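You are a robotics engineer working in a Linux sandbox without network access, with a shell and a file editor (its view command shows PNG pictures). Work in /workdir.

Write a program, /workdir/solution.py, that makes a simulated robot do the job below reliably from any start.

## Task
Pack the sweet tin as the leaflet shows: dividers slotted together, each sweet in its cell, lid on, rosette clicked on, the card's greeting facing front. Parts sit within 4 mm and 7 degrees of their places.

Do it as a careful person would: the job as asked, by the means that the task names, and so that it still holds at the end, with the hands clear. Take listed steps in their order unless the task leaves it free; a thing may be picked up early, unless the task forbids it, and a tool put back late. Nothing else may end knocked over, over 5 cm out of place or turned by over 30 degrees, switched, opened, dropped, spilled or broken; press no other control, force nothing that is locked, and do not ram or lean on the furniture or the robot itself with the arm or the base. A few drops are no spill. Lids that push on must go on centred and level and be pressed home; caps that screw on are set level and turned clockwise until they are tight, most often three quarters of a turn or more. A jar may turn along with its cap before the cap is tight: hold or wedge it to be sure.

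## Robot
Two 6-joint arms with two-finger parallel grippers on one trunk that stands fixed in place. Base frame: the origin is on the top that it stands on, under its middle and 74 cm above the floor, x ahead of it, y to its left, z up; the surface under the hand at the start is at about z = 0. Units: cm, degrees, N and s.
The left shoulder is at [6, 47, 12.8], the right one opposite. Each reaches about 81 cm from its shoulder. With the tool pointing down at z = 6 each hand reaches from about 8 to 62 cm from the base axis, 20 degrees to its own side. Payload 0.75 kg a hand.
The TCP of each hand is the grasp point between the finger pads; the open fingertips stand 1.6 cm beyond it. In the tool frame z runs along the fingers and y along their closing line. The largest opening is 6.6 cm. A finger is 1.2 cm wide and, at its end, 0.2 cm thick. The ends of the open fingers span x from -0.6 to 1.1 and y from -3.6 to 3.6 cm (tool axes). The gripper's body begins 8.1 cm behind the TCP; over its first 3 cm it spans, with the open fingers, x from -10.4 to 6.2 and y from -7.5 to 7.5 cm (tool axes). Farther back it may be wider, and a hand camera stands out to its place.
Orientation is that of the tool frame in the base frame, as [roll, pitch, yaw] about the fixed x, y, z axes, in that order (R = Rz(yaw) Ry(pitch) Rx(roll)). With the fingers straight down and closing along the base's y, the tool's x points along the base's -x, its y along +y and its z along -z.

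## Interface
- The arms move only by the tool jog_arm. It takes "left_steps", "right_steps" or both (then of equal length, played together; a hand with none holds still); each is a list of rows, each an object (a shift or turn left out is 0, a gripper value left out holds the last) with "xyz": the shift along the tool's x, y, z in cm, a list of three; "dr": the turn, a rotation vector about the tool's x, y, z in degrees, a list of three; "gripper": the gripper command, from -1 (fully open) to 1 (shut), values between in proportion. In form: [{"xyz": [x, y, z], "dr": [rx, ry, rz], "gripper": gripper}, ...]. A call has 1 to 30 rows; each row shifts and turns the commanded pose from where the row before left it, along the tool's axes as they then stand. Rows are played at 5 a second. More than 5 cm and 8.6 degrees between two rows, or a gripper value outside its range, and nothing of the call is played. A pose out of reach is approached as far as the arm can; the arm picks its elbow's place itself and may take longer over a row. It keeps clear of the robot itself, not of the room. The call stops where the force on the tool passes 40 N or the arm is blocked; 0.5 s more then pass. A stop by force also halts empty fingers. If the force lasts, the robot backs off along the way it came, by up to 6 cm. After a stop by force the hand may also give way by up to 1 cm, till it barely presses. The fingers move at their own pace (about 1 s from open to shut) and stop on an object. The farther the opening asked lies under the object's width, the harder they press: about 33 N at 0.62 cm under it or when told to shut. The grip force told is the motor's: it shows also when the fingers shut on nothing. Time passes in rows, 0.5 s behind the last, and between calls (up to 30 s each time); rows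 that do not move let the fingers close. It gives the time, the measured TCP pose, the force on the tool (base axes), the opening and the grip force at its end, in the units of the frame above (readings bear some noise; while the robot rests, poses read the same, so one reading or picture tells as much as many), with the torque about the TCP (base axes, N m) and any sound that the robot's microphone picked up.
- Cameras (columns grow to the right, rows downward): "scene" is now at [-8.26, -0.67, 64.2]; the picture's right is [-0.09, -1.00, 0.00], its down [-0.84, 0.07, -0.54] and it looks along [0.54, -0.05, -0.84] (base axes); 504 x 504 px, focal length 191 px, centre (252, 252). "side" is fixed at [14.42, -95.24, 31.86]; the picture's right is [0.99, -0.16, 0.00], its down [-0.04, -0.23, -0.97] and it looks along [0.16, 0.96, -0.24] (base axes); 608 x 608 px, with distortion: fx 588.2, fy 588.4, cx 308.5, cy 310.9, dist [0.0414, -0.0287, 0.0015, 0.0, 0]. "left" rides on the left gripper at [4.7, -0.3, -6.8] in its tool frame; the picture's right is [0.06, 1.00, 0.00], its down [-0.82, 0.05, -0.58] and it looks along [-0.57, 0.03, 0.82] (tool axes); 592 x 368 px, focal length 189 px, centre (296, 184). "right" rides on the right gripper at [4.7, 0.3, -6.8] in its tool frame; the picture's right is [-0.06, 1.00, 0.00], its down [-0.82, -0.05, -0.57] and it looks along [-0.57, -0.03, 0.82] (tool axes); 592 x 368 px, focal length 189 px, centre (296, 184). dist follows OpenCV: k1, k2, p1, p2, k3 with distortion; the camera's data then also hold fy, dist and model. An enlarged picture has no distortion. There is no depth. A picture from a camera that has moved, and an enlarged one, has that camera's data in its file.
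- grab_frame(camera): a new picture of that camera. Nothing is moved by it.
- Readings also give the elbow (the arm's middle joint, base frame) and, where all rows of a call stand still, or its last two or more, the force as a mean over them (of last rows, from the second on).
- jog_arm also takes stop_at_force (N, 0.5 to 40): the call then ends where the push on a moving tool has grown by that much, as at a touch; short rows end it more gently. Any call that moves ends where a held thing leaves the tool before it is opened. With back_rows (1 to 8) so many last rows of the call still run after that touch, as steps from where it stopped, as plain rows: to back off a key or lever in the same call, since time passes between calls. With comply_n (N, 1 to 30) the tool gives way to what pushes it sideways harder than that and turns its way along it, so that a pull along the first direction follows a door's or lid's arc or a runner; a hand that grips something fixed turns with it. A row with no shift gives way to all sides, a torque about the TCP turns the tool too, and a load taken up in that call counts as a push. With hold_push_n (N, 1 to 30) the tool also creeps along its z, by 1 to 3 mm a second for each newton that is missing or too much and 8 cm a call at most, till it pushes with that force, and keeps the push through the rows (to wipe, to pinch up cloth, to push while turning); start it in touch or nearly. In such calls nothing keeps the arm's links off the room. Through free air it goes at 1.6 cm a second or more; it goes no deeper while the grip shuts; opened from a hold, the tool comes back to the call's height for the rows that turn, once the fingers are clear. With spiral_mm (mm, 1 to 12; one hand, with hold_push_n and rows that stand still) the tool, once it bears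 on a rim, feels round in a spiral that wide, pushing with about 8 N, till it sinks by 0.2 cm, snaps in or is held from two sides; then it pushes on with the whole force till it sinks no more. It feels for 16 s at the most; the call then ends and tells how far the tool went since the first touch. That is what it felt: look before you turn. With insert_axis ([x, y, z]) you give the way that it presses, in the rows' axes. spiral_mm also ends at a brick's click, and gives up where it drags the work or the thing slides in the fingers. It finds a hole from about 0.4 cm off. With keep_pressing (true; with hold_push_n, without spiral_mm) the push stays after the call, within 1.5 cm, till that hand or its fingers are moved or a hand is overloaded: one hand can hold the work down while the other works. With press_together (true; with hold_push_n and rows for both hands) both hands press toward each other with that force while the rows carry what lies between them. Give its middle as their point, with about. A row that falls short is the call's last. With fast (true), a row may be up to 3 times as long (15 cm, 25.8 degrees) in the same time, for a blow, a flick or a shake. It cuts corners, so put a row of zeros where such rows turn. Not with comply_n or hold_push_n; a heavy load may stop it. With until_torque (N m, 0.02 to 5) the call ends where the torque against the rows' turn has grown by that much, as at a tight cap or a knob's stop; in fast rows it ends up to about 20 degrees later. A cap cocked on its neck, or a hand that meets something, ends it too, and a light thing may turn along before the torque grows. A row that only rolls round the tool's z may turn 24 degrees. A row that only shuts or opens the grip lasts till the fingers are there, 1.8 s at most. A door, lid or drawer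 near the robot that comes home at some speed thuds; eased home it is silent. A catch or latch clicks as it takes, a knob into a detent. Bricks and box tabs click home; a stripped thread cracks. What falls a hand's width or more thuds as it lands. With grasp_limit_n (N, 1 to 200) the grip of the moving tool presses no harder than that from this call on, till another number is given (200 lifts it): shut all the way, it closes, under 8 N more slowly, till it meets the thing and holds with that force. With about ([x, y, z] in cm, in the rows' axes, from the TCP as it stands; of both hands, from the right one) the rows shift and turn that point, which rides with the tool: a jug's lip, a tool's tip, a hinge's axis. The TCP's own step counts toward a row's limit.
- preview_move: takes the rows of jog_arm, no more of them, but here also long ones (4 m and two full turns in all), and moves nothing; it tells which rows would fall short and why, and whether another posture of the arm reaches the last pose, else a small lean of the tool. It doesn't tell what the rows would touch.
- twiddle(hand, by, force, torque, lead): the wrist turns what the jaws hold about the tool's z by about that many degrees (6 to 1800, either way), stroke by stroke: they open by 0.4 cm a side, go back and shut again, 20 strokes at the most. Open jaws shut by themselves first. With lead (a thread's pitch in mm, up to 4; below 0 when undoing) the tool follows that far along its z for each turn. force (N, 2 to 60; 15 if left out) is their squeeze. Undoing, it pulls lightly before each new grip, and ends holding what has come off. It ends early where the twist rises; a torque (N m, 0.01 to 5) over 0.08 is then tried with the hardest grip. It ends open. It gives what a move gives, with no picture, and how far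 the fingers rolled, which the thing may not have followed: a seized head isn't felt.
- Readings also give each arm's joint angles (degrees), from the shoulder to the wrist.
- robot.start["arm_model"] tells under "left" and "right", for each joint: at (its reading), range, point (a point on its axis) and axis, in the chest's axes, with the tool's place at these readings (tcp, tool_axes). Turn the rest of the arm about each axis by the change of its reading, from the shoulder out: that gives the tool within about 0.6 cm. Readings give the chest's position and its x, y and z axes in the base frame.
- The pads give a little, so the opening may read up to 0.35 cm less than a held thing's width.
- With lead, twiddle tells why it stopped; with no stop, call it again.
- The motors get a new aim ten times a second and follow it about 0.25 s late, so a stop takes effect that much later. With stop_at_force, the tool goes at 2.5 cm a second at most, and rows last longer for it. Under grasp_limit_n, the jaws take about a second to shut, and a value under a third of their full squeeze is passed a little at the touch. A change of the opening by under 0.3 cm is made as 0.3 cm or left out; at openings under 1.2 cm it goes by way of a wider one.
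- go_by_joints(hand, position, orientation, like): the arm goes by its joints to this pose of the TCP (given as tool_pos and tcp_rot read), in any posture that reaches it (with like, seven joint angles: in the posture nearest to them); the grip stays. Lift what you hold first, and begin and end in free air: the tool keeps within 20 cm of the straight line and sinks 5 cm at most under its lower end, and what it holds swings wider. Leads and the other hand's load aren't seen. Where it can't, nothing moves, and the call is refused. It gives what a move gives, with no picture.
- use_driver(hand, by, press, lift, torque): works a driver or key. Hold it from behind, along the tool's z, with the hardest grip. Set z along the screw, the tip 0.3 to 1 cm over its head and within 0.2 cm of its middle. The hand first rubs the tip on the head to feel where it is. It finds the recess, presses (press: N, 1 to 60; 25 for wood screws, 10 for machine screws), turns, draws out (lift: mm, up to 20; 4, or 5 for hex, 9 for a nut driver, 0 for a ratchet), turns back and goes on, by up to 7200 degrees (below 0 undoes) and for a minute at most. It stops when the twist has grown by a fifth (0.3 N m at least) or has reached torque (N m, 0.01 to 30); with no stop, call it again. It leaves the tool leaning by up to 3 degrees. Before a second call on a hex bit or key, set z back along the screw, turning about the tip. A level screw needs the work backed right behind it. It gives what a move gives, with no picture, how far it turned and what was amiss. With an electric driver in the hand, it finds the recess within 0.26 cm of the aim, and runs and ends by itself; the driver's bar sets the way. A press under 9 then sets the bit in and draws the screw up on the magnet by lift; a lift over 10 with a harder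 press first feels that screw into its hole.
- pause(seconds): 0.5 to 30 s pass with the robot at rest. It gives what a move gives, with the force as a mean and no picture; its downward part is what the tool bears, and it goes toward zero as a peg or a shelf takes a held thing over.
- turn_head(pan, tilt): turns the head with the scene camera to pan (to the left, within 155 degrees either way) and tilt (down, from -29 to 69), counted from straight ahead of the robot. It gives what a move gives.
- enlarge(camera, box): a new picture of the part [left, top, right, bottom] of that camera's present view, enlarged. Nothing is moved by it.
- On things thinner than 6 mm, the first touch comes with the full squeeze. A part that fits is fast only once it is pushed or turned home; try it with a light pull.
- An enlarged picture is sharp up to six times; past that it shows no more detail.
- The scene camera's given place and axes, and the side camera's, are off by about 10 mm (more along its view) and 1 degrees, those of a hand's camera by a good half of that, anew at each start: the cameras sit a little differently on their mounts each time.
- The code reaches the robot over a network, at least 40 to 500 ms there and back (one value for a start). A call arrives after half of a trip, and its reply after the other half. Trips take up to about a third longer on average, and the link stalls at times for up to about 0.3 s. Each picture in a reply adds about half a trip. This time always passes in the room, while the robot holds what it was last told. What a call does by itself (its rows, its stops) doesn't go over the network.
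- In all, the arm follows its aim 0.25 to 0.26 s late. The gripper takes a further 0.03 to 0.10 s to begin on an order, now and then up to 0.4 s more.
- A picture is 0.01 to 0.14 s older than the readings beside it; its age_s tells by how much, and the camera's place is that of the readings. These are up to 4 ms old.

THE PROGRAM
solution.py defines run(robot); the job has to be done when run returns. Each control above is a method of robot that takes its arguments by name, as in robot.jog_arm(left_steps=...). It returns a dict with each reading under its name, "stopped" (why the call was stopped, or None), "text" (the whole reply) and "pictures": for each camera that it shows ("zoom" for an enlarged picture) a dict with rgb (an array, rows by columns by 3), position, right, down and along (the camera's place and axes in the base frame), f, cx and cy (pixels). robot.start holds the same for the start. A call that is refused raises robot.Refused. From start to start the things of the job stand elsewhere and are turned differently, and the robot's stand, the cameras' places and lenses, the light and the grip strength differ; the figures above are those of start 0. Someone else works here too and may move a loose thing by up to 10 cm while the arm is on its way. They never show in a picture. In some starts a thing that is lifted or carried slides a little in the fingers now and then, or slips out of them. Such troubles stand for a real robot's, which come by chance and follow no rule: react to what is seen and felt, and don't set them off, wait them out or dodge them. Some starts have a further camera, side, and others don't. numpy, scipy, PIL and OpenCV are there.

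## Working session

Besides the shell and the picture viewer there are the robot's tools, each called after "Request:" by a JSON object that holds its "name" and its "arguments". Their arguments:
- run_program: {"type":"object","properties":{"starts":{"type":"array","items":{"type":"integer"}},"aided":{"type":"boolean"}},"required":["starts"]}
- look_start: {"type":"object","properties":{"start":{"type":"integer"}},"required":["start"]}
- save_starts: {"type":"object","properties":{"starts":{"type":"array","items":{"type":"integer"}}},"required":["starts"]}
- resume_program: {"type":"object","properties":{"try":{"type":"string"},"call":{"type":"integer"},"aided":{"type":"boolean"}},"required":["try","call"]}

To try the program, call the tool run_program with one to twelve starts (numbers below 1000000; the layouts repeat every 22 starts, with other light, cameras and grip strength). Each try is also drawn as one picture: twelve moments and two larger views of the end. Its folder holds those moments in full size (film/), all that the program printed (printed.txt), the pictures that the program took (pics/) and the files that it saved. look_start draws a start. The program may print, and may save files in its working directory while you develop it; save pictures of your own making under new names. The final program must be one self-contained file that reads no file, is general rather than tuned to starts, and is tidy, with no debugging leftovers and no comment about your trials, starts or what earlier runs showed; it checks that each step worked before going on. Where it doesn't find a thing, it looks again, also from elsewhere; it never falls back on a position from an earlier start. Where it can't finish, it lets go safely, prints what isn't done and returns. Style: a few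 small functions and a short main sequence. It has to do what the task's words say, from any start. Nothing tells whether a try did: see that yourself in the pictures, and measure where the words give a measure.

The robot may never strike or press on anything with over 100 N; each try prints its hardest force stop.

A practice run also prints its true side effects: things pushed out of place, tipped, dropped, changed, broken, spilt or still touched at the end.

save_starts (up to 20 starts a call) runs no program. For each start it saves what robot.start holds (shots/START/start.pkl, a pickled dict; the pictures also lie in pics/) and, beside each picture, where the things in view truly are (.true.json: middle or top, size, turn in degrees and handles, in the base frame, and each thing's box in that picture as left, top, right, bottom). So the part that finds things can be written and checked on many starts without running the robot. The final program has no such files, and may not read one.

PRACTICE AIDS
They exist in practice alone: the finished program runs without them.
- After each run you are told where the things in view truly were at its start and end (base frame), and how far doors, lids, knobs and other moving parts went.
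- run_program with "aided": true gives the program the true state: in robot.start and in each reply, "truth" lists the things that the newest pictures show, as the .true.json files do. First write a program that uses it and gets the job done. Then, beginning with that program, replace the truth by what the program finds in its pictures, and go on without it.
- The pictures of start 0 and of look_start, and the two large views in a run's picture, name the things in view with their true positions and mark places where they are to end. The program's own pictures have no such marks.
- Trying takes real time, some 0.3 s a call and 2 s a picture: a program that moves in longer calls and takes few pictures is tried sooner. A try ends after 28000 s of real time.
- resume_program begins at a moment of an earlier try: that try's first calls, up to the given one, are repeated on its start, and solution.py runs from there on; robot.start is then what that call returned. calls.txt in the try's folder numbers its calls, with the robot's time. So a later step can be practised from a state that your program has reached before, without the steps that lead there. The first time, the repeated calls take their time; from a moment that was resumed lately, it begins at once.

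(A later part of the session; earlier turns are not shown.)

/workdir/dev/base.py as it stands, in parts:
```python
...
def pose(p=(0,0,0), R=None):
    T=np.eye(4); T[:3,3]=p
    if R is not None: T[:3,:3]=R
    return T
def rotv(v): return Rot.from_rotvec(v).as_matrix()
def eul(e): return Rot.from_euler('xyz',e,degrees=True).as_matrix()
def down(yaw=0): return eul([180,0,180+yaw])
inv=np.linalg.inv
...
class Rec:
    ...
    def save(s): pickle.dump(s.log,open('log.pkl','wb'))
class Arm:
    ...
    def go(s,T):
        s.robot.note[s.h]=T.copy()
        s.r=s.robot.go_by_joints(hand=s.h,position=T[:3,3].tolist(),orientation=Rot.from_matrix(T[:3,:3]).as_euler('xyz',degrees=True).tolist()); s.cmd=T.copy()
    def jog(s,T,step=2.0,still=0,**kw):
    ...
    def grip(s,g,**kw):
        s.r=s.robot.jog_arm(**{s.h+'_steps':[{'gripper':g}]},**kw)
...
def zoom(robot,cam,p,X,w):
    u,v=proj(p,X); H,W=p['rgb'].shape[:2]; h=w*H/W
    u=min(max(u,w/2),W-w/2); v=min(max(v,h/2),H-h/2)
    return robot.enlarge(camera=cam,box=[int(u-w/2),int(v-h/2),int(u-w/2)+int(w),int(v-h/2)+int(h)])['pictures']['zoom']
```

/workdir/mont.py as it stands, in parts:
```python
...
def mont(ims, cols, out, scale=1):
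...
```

View /workdir/v/a.png

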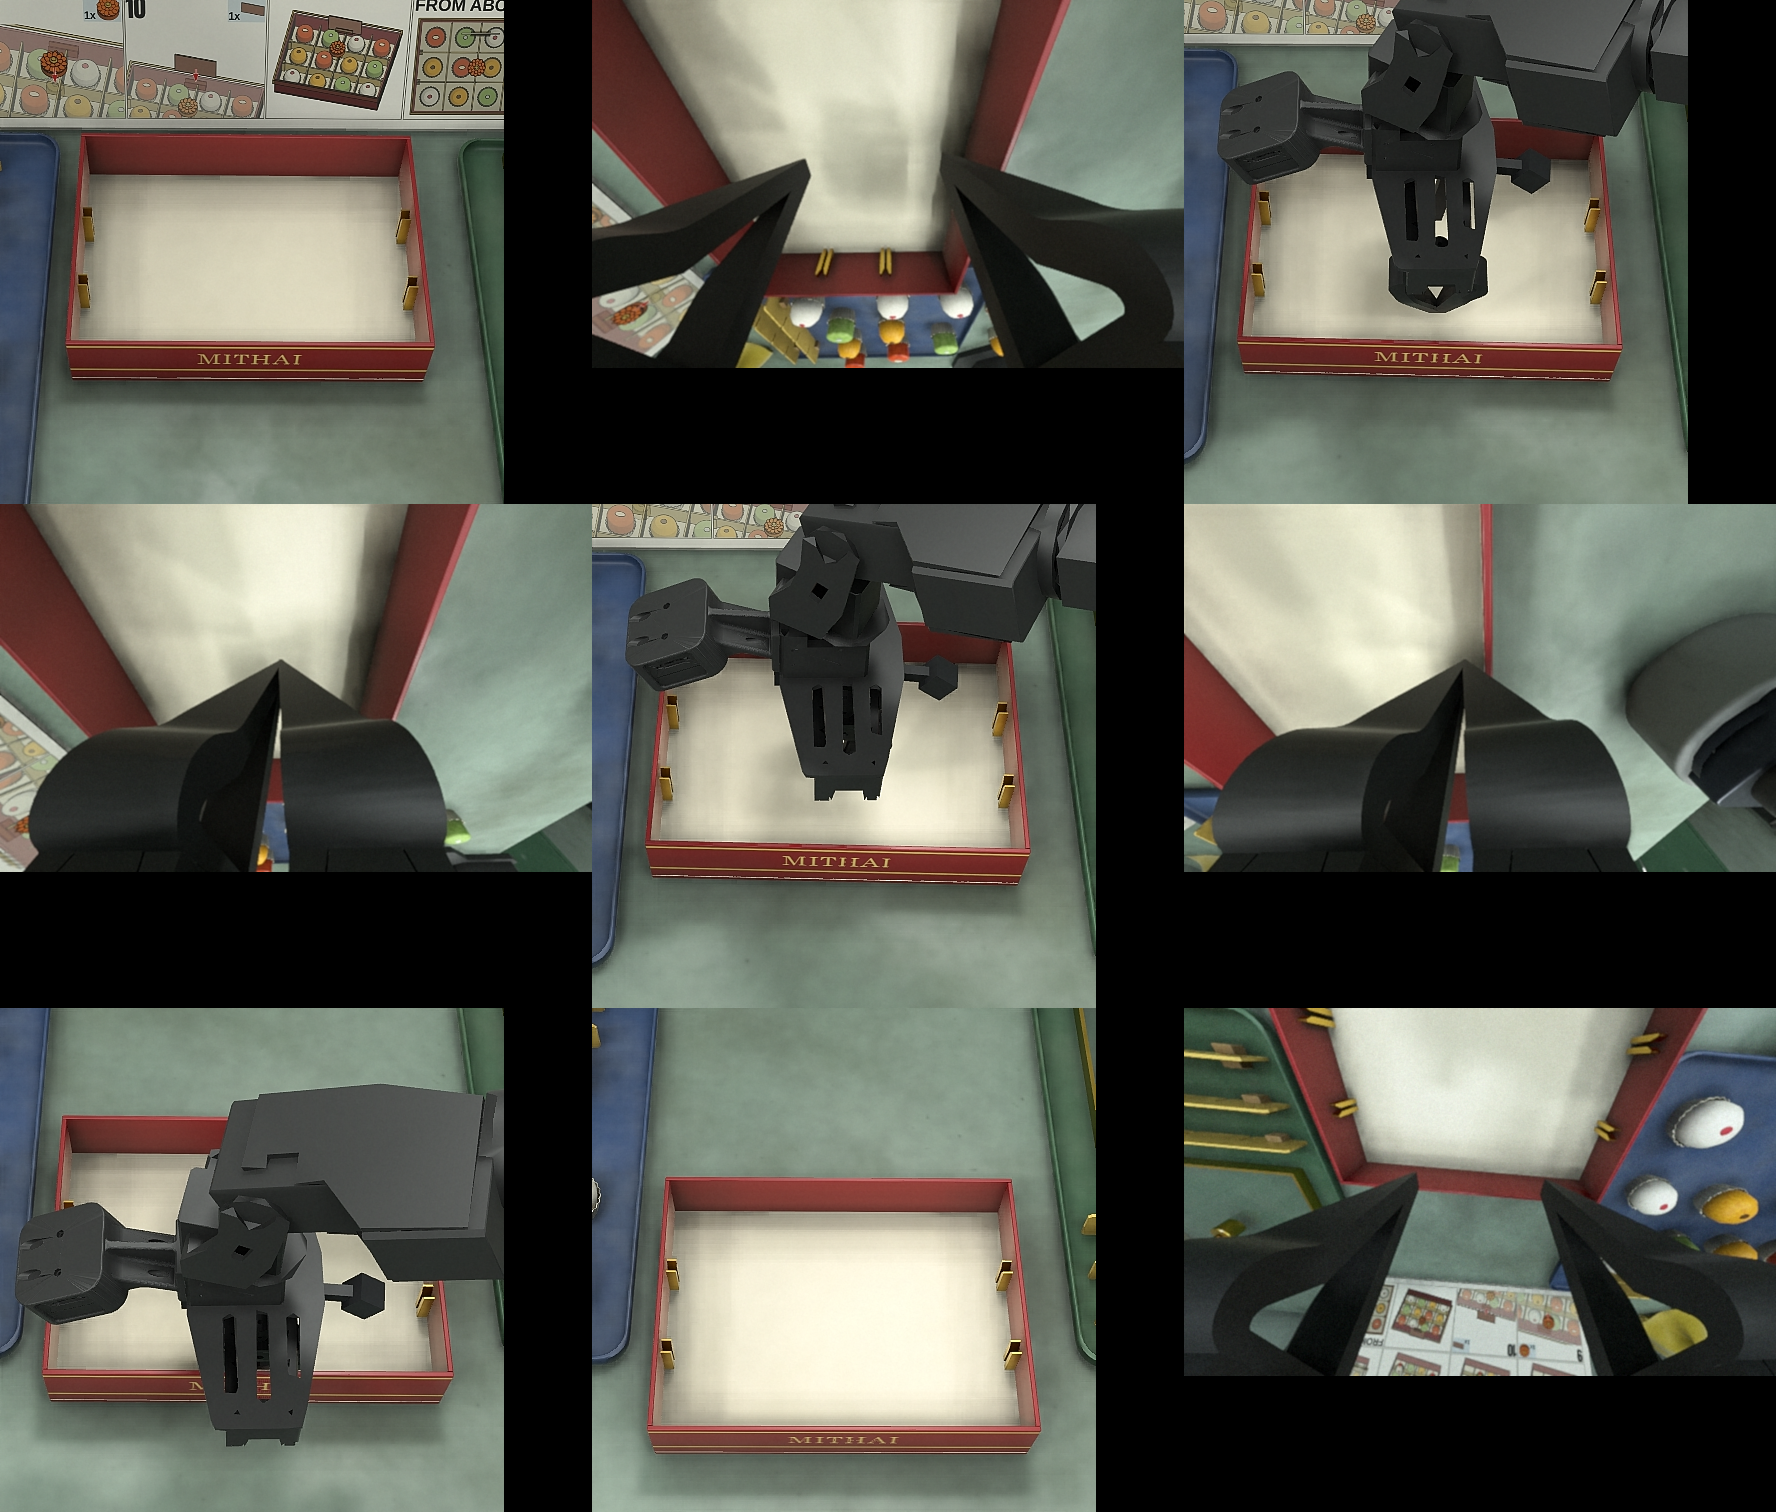

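```bash
cd /workdir
cat > dev/fit.py <<'E'
import numpy as np, cv2
from scipy.spatial.transform import Rotation as Rot
from base import pose, rotv, inv, vec
class View:
    def __init__(s,p):
        s.rgb=p['rgb'].astype(np.float32); s.f=p['f']; s.c=np.array([p['cx'],p['cy']])-0.5
        s.T=pose(p['position'],Rot.from_matrix(np.array([p['right'],p['down'],p['along']]).T).as_matrix())
    def px(s,X): return s.c+s.f*X[...,:2]/np.maximum(X[...,2:],0.3)
    def sample(s,uv):
        uv=uv.astype(np.float32)
        return cv2.remap(s.rgb,uv[...,0],uv[...,1],cv2.INTER_LINEAR,borderMode=cv2.BORDER_REPLICATE)
def tr(T,X): return X@T[:3,:3].T+T[:3,3]
def box(x,y,z): return np.array([[a,b,c] for a in x for b in y for c in z],float)
def clip(P,near=0.8):
    ok=P[:,2]>near
    if ok.all() or not ok.any(): return P[ok]
    A=P[ok][:,None];B=P[~ok][None]
    return np.vstack([P[ok],(A+(B-A)*(near-A[...,2:])/(B[...,2:]-A[...,2:])).reshape(-1,3)])
def outline(view,parts,T,step=4,hide=()):
    """points (object frame) and outward picture normals on the union silhouette of convex parts"""
    H,W=view.rgb.shape[:2]; hulls=[];X=[];N=[];own=[]
    for k,P in enumerate(list(parts)+list(hide)):
        C=clip(tr(T,P))
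        if len(C)<3: continue
        uv=view.px(C); i=cv2.convexHull(uv.astype(np.float32),returnPoints=False)[:,0]
        if len(i)<3: continue
        a=uv[i]; d=np.roll(a,-1,0)-a; L=np.linalg.norm(d,axis=1)+1e-9; n=np.stack([d[:,1],-d[:,0]],1)/L[:,None]
        n*=np.sign(((a-a.mean(0))*n).sum())
        hulls.append((k,n,(a*n).sum(1)))
        if k>=len(parts): continue
        cum=np.r_[0,np.cumsum(L)]; t=np.arange(step/2,cum[-1],step); e=np.searchsorted(cum,t)-1; w=((t-cum[e])/L[e])[:,None]
        A=C[i][e];B=np.roll(C[i],-1,0)[e]; wa=(1-w)/A[:,2:]; wb=w/B[:,2:]
        X.append((A*wa+B*wb)/(wa+wb)); N.append(n[e]); own.append(np.full(len(e),k))
    if not X: return np.zeros((0,3)),np.zeros((0,2)),np.zeros(0,int)
    X=np.vstack(X);N=np.vstack(N);own=np.concatenate(own); uv=view.px(X)
    ok=(uv>3).all(1)&(uv<[W-4,H-4]).all(1); X,N,own,uv=X[ok],N[ok],own[ok],uv[ok]
    ok=np.ones(len(X),bool)
    for k,n,c in hulls: ok&=(own==k)|(((uv+N)@n.T-c).max(1)>1)
    return tr(inv(T),X[ok]),N[ok],own[ok]
def find_edges(view,uv,N,score,reach,veto=None):
    """offset along N of the best inside->outside fall of score; nan where none"""
    t=np.arange(-reach-3,reach+3.01,0.5)
    C=view.sample(uv[:,None]+N[:,None]*t[None,:,None]); S=score(C)
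    k=3
    fall=S[:,:-2*k]-S[:,2*k:]; tt=t[k:-k]
    good=(S[:,:-2*k]>0)&(S[:,2*k:]<0)
    j=np.argmax(np.where(good,np.minimum(fall,0.8*fall.max(1,keepdims=True))*(1.5-abs(tt)/(reach+2))+0.05*fall,0),1); r=np.arange(len(uv)); ok=good[r,j]
    j=np.clip(j+k,4,len(t)-5)
    for _ in range(2):
        win=C[r[:,None],j[:,None]+np.arange(-4,5)]; d=win[:,0]-win[:,-1]
        a=((win-win[:,-1:])*d[:,None]).sum(2)/((d*d).sum(1)[:,None]+1e-6)
        off=t[j]-2+0.5*(np.clip(a,0,1).sum(1)-0.5)
        j=np.clip(np.round((off-t[0])*2).astype(int),4,len(t)-5)
    if veto is not None: ok&=~veto(win[:,-1])
    return np.where(ok,off,np.nan)
def solve(fun,x,scale,prior=None,iters=4):
    x=np.array(x,float)
    for _ in range(iters):
        r=fun(x); J=np.stack([(fun(x+1e-4*e)-r)/1e-4 for e in np.eye(len(x))],1)
        w=1/(1+(r/scale)**2)**2; A=J.T@(J*w[:,None]); b=J.T@(r*w)
        if prior is not None: A=A+np.diag(1/prior**2); b=b+x/prior**2
        x-=np.linalg.solve(A+1e-9*np.eye(len(x)),b)
    return x,A
def move(x): return pose(x[:3],rotv(np.radians(x[3:])))
def fit(view,shape,T0,score,reaches=(24,12,6,3,2),prior=(2,2,2,5,5,5),veto=None):
    x=np.zeros(6); prior=np.array(prior,float)
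    for reach in reaches:
        T=T0@move(x); X,N,_=outline(view,shape(inv(T)[:3,3]),T); uv=view.px(tr(T,X))
        off=find_edges(view,uv,N,score,reach,veto); ok=np.isfinite(off); n=len(X)
        X,N,d=X[ok],N[ok],((uv*N).sum(1)+off)[ok]
        fun=lambda x:(view.px(tr(T0@move(x),X))*N).sum(1)-d
        x,A=solve(fun,x,reach*0.5,prior)
    r=fun(x)
    return T0@move(x),dict(n=n,inl=int((abs(r)<1).sum()),rms=float(np.sqrt(np.mean(r[abs(r)<1]**2))),X=X,N=N,d=d,r=r,A=A)
def red(C): return (C[...,0]-1.45*C[...,1]-0.15*C[...,2]-2)/(C.sum(-1)+30)
def dark(C): return C.max(-1)<55
def tin_shape(eye,L=11.3,W=8.55,H=4.6,t=0.25,fl=0.3):
    P=[]
    for s in (-1,1):
        P.append(box([s*L,s*(L-t)],[-W,W],[0 if s*eye[0]>L else fl,H]))
        P.append(box([-L,L],[s*W,s*(W-t)],[0 if s*eye[1]>W else fl,H]))
    return P
def draw(view,T,info,scale=2):
    im=cv2.resize(view.rgb[...,::-1].astype(np.uint8),None,fx=scale,fy=scale,interpolation=cv2.INTER_CUBIC)
    uv=view.px(tr(T,info['X']))
    for p,r in zip(uv,info['r']): cv2.circle(im,tuple(np.round(((p+0.5)*scale-0.5)).astype(int).tolist()),1,(0,255,0) if abs(r)<0.5 else (255,255,0) if r>0 else (255,0,255),-1)
    return im
E
cat > t1.py <<'E'
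import sys; sys.path.insert(0,'dev')
from base import *; from fit import *; from mont import mont
np.set_printoptions(precision=2,suppress=True,linewidth=170)
log=pickle.load(open('runs/005_start0/log.pkl','rb')); ims=[]
for i,(n,k,r,note) in enumerate(log):
    if n in('grab_frame','enlarge'):
        p=list(r['pictures'].values())[0]
        t=[t for t in r['truth'] if t['name']=='sweet tin'][0]
        W=pose([*t['centre'][:2],0],eul([0,0,t['yaw']]))
        if n=='grab_frame' and k['camera']=='scene': continue
        v=View(p); T,info=fit(v,tin_shape,inv(v.T)@W,red,veto=dark)
        C=W@inv(T)
        print(i,k['camera'],info['n'],info['inl'],round(info['rms'],2),v.T[:3,3],C[:3,3]-v.T[:3,3],Rot.from_matrix(C[:3,:3]@v.T[:3,:3].T).as_rotvec(degrees=True))
        ims.append(draw(v,T,info,1.5))
mont([ims[i] for i in (0,7,8,9,10,12)],2,'v/a.png')
E
python3 t1.py
```

```text
5 scene 512 278 0.23 [-8.57 -0.01 63.86] [0.96 0.53 0.45] [-0.91  0.82 -0.16]
8 right 356 141 0.29 [28.94 -7.55 12.01] [-0.08 -2.77  0.06] [3.19 2.   4.35]
9 scene 544 213 0.22 [-8.57 -0.01 63.86] [0.94 0.2  0.38] [-0.81  0.81  0.06]
11 right 361 72 0.54 [28.86 -7.53 11.86] [-3.53  0.09 -2.35] [  2.62 -12.06   2.  ]
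12 scene 544 210 0.22 [-8.57 -0.01 63.86] [0.96 0.2  0.39] [-0.8   0.84  0.06]
14 right 309 121 0.21 [15.57 -7.69 10.98] [-0.51  0.87 -0.32] [ 0.06 -0.01  1.58]
15 scene 594 218 0.38 [-8.57 -0.01 63.86] [ 1.39 -0.85  1.29] [-0.    1.5   0.35]
19 scene 574 366 0.33 [-8.57 -0.01 63.86] [ 1.01 -0.12  0.45] [-0.47  0.89 -0.03]
21 left 301 134 0.38 [20.81 -1.2  17.48] [-1.42 -1.62  0.49] [-1.92  1.14  1.62]
26 left 306 167 0.35 [22.08 -1.16 16.18] [-1.09 -2.49  0.63] [-0.22  2.25  2.96]
28 left 257 163 0.31 [21.59  4.91 20.8 ] [-1.07 -1.5   0.72] [-2.11  1.53  1.3 ]
33 left 279 115 0.44 [21.15  6.21 20.96] [ 1.16  0.4  -1.57] [-7.62  4.84 -0.84]
35 left 312 150 0.36 [16.22  5.32 22.88] [-4.23  1.88 -2.96] [-10.19  -7.6    0.91]
40 left 309 152 0.37 [17.2   7.05 20.03] [-0.45  0.99 -1.3 ] [-8.23  1.18  1.26]
42 left 226 106 0.41 [21.85  6.62 23.85] [-0.2  -0.61  0.04] [-4.35  2.69  0.03]
47 left 216 97 0.43 [21.99  5.8  23.95] [ 0.72  1.   -1.75] [-8.62  3.66 -1.36]
```

View /workdir/v/a.png

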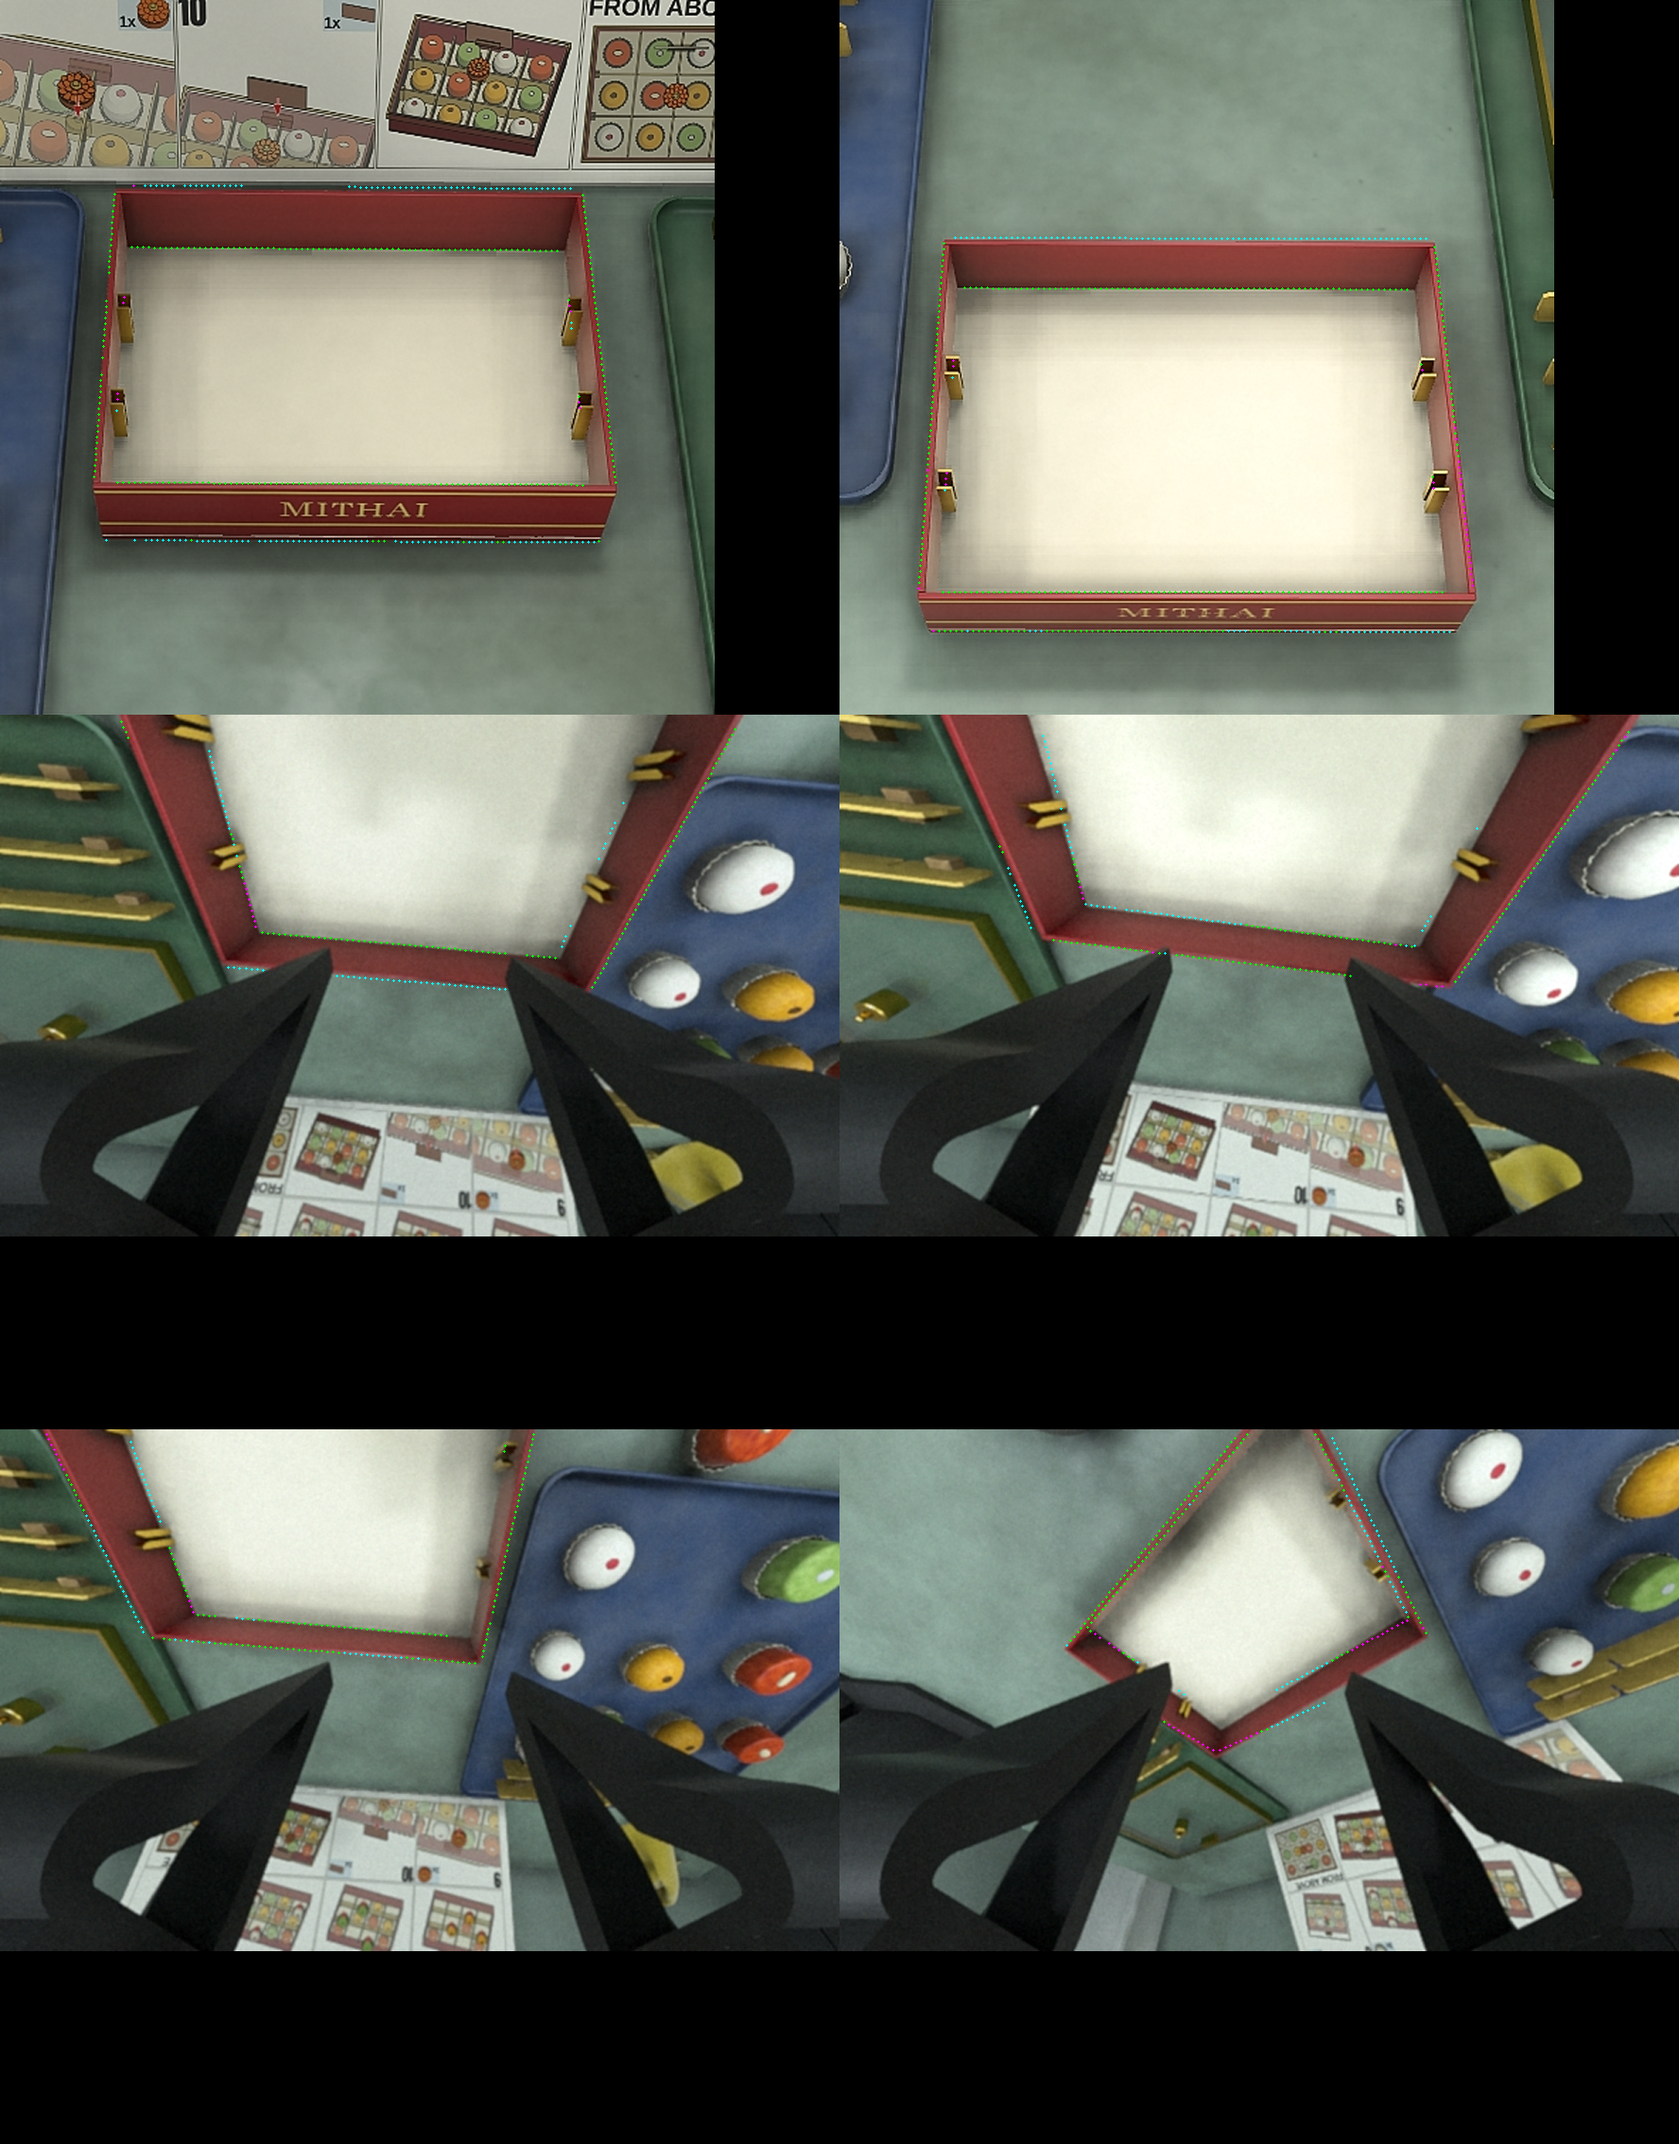

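```bash
cd /workdir; cat >> dev/fit.py <<'E'
def shape_fit(views,Ts,shape,p0,score,reaches=(12,8,5,3,2,2),veto=None,pprior=0.3,prior=(2,2,2,5,5,5)):
    """joint fit of shape parameters and one pose per view (numerical, through vertex weights)"""
    from scipy.optimize import nnls
    p=np.array(p0,float); xs=np.zeros((len(views),6)); npar=len(p)
    for reach in reaches:
        data=[]
        for v,T0,x in zip(views,Ts,xs):
            T=T0@move(x); eye=inv(T)[:3,3]; parts=shape(eye,*p); X,N,own=outline(v,parts,T); uv=v.px(tr(T,X))
            off=find_edges(v,uv,N,score,reach,veto); ok=np.isfinite(off)
            X,N,d,own=X[ok],N[ok],((uv*N).sum(1)+off)[ok],own[ok]
            dP=[[(a-b)/1e-3 for a,b in zip(shape(eye,*(p+1e-3*e)),parts)] for e in np.eye(npar)]
            D=np.zeros((len(X),3,npar))
            for i,(Xi,k) in enumerate(zip(X,own)):
                w=nnls(np.vstack([parts[k].T,np.ones(len(parts[k]))*10]),np.r_[Xi,10])[0]
                for j in range(npar): D[i,:,j]=w@dP[j][k]
            data.append((X,N,d,D))
        pc=p.copy()
        def fun(z):
            return np.concatenate([(v.px(tr(T0@move(z[npar+6*i:npar+6*i+6]),X+D@(z[:npar]+np.array(p0)-pc)))*N).sum(1)-d for i,(v,T0,(X,N,d,D)) in enumerate(zip(views,Ts,data))])
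        z,A=solve(fun,np.r_[p-p0,xs.ravel()],reach*0.5,np.r_[np.ones(npar)*pprior,np.tile(prior,len(views))])
        p=z[:npar]+p0; xs=z[npar:].reshape(-1,6); r=fun(z)
        print(reach,np.round(p,3),len(r),(abs(r)<1).sum(),np.sqrt(np.mean(r[abs(r)<1]**2)).round(3))
    return p,[T0@move(x) for T0,x in zip(Ts,xs)]
E
sed -i 's/^def red(C).*/def red(C): return (C[...,0]-1.25*C[...,1]-2)\/(C.sum(-1)+30)/' dev/fit.py
cat > t1.py <<'E'
import sys; sys.path.insert(0,'dev')
from base import *; from fit import *; from mont import mont
np.set_printoptions(precision=2,suppress=True,linewidth=170)
log=pickle.load(open('runs/005_start0/log.pkl','rb')); ims=[];V=[];Ts=[];Ws=[]
for i,(n,k,r,note) in enumerate(log):
    if n in('grab_frame','enlarge') and i not in (11,):
        p=list(r['pictures'].values())[0]
        t=[t for t in r['truth'] if t['name']=='sweet tin'][0]
        W=pose([*t['centre'][:2],0],eul([0,0,t['yaw']]))
        if n=='grab_frame' and k['camera']=='scene': continue
        v=View(p); V.append(v); Ts.append(inv(v.T)@W); Ws.append(W)
sh=lambda eye,*p: tin_shape(eye,11.3,*p)
p,T2=shape_fit(V,Ts,sh,[8.55,4.4,0.25,0.3],red,reaches=(24,16,12,8,5,3,2,2),veto=dark)
for v,T,W in zip(V,T2,Ws):
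    T,info=fit(v,lambda e:sh(e,*p),T,red,reaches=(2,2),veto=dark)
    C=W@inv(T)
    print(info['n'],info['inl'],round(info['rms'],2),v.T[:3,3],C[:3,3]-v.T[:3,3],Rot.from_matrix(C[:3,:3]@v.T[:3,:3].T).as_rotvec(degrees=True))
    ims.append(draw(v,T,info,1.5))
mont([ims[i] for i in (7,8,9,11)],2,'v/a.png')
E
python3 t1.py
```

```text
24 [ 8.5   4.55 -0.05  0.26] 3902 2426 0.503
16 [8.52 4.69 0.14 0.35] 4520 3359 0.465
12 [ 8.48  4.73 -0.1   0.35] 4490 3492 0.485
8 [8.51 4.67 0.09 0.33] 4573 3641 0.466
5 [ 8.49  4.69 -0.05  0.35] 4391 3525 0.431
3 [8.51 4.55 0.   0.28] 4466 3680 0.366
2 [8.52 4.39 0.11 0.26] 4360 3663 0.29
2 [8.53 4.21 0.21 0.22] 4282 3729 0.25
514 376 0.24 [-8.57 -0.01 63.86] [-0.02  0.58 -0.75] [-0.95 -0.21 -0.17]
361 226 0.3 [28.94 -7.55 12.01] [-0.28 -0.36 -0.28] [0.18 0.79 1.63]
543 279 0.23 [-8.57 -0.01 63.86] [-0.08 -0.02 -0.69] [-0.65 -0.22  0.13]
543 278 0.21 [-8.57 -0.01 63.86] [-0.07 -0.03 -0.69] [-0.64 -0.21  0.13]
312 135 0.24 [15.57 -7.69 10.98] [-0.36 -0.4  -0.12] [0.08 0.9  1.56]
598 263 0.23 [-8.57 -0.01 63.86] [-0.15  0.57 -0.71] [-1.09 -0.28 -0.  ]
577 506 0.25 [-8.57 -0.01 63.86] [-0.1   0.68 -0.73] [-1.12 -0.31 -0.25]
302 221 0.18 [20.81 -1.2  17.48] [-1.78 -0.96  0.11] [-3.64 -0.12  0.71]
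307 239 0.16 [22.08 -1.16 16.18] [-1.78 -1.05  0.12] [-3.58 -0.17  0.74]
257 214 0.13 [21.59  4.91 20.8 ] [-1.67 -0.98  0.03] [-3.5  -0.44  0.72]
271 208 0.21 [21.15  6.21 20.96] [-1.48 -0.88 -0.05] [-3.65 -0.3   0.81]
310 211 0.29 [16.22  5.32 22.88] [-1.44 -0.37  0.12] [-3.28  0.57  0.77]
312 230 0.3 [17.2   7.05 20.03] [-1.47 -0.33  0.05] [-3.52  0.27  0.91]
228 172 0.18 [21.85  6.62 23.85] [-1.71 -0.79 -0.17] [-3.85 -0.68  0.61]
216 156 0.36 [21.99  5.8  23.95] [-0.44  1.03 -1.89] [-8.69  0.96 -1.02]
```

```bash
cd /workdir; sed -i 's/\[8.55,4.4,0.25,0.3\],red,reaches=(24,16,12,8,5,3,2,2)/[8.55,4.1,0.3,0.2],red,reaches=(5,3,2,2,1.5,1,1)/; s/^p,T2=/Ts=[fit(v,lambda e:sh(e,8.55,4.1,0.3,0.2),T,red,veto=dark)[0] for v,T in zip(V,Ts)]\np,T2=/' t1.py; python3 t1.py
```

```text
5 [8.54 4.17 0.27 0.25] 4347 3710 0.254
3 [8.54 4.13 0.27 0.22] 4246 3733 0.228
2 [8.54 4.13 0.27 0.21] 4164 3741 0.22
2 [8.54 4.14 0.26 0.21] 4151 3721 0.218
1.5 [8.54 4.14 0.26 0.21] 4099 3746 0.222
1 [8.55 4.13 0.26 0.2 ] 4060 3715 0.221
1 [8.55 4.13 0.27 0.2 ] 4056 3713 0.219
513 369 0.2 [-8.57 -0.01 63.86] [ 0.08  0.5  -0.8 ] [-0.91 -0.15 -0.14]
362 226 0.24 [28.94 -7.55 12.01] [-0.32 -0.26 -0.36] [0.03 0.64 1.58]
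543 282 0.22 [-8.57 -0.01 63.86] [ 0.04  0.05 -0.72] [-0.7  -0.13  0.11]
543 283 0.23 [-8.57 -0.01 63.86] [ 0.06  0.11 -0.73] [-0.75 -0.12  0.09]
313 137 0.22 [15.57 -7.69 10.98] [-0.5  -0.   -0.45] [-0.   -0.02  1.51]
595 261 0.23 [-8.57 -0.01 63.86] [ 0.07  0.46 -0.66] [-0.99 -0.08  0.02]
577 503 0.18 [-8.57 -0.01 63.86] [ 0.1   0.48 -0.72] [-0.95 -0.14 -0.2 ]
301 219 0.17 [20.81 -1.2  17.48] [-1.74 -0.95  0.02] [-3.66 -0.04  0.72]
306 241 0.15 [22.08 -1.16 16.18] [-1.75 -1.04  0.03] [-3.6  -0.09  0.74]
256 217 0.15 [21.59  4.91 20.8 ] [-1.62 -0.94 -0.07] [-3.61 -0.31  0.7 ]
271 211 0.2 [21.15  6.21 20.96] [-1.46 -0.85 -0.15] [-3.72 -0.26  0.8 ]
307 208 0.3 [16.22  5.32 22.88] [-1.5  -0.38  0.03] [-3.26  0.44  0.75]
314 226 0.28 [17.2   7.05 20.03] [-1.56 -0.33 -0.05] [-3.52  0.06  0.94]
227 172 0.17 [21.85  6.62 23.85] [-1.65 -0.82 -0.22] [-3.76 -0.51  0.65]
215 152 0.35 [21.99  5.8  23.95] [-0.38  1.02 -1.95] [-8.69  1.13 -1.03]
```

View /workdir/v/a.png

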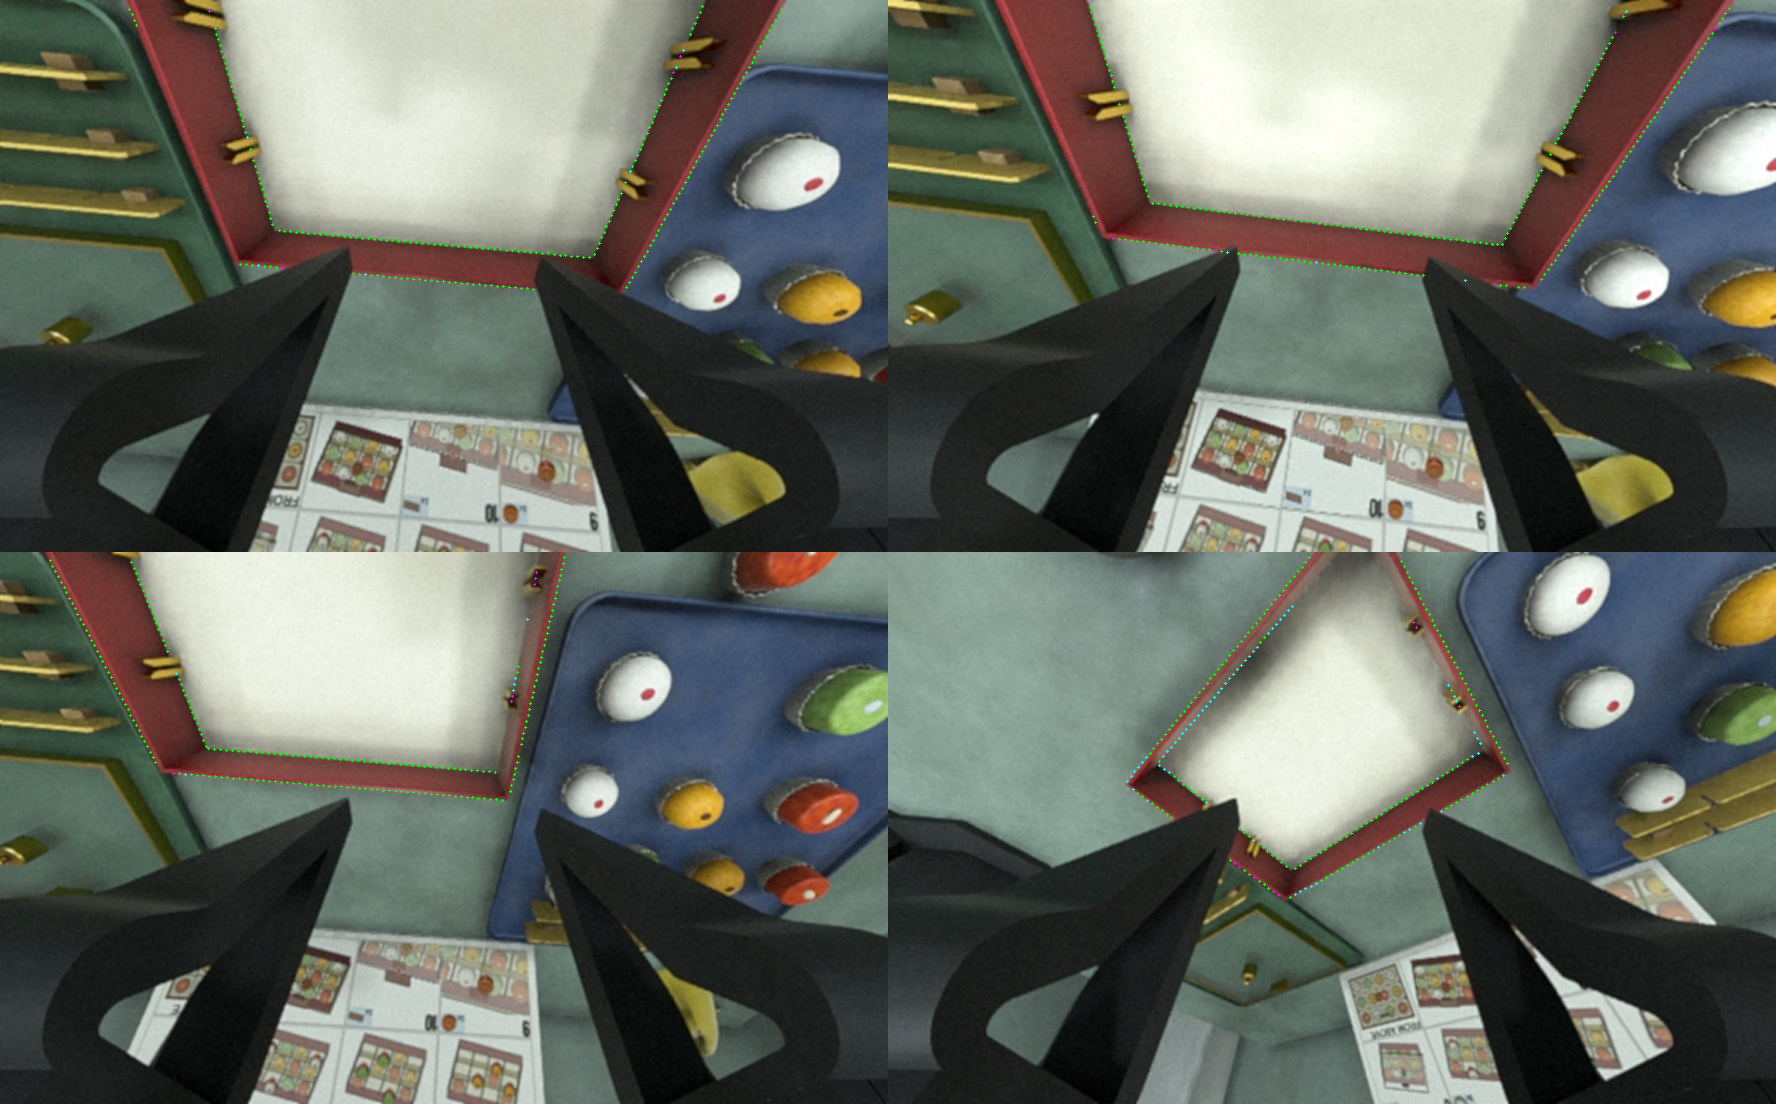

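```bash
cd /workdir; cat > solution.py <<'E'
import sys; sys.path.insert(0,'/workdir/dev')
from base import *
def run(robot):
    robot=Rec(robot)
    try: main(robot)
    finally: robot.save()
def main(robot):
    L=Arm(robot,'left'); R=Arm(robot,'right')
    tin=[t for t in robot.start['truth'] if t['name']=='sweet tin'][0]; c=np.array(tin['centre'])
    L.go(pose([30,42,25],down())); R.go(pose([30,-42,25],down()))
    robot.turn_head(pan=0,tilt=55)
    p=robot.grab_frame(camera='scene')['pictures']['scene']
    zoom(robot,'scene',p,c,84)
    rng=np.random.default_rng(1)
    for A,sg in ((L,1),(R,-1)):
        n=0
        while n<22:
            P=np.array([rng.uniform(18,40),sg*rng.uniform(-3,28),rng.uniform(15,25)])
            yaw=np.degrees(np.arctan2(c[1]-P[1],c[0]-P[0]))+rng.uniform(-50,50)
            if abs(yaw)>120: continue
            T=pose(P,down(yaw)@rotv(np.radians([rng.uniform(-12,12),rng.uniform(-12,25),0])))
            w=P-T[:3,2]*20-[6,47*sg,12.8]
            if np.linalg.norm(w)>58.5: continue
            try: A.go(T)
            except robot.Refused as e: print(e); continue
            for j in range(2):
                T=T@pose(rng.normal(0,0.5,3),rotv(rng.normal(0,0.02,3)))
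                A.jog(T)
            robot.grab_frame(camera=A.h); n+=1
        A.go(pose([c[0]-2,sg*8,13],down(-90*sg)))
        for g in (-1,-0.3,0.4,0.85,1):
            A.grip(g); robot.grab_frame(camera=A.h)
            robot.enlarge(camera=A.h,box=[206,120,386,232])
        A.grip(-1)
        A.go(pose([30,42*sg,25],down()))
E
```

```text
(no output)
```

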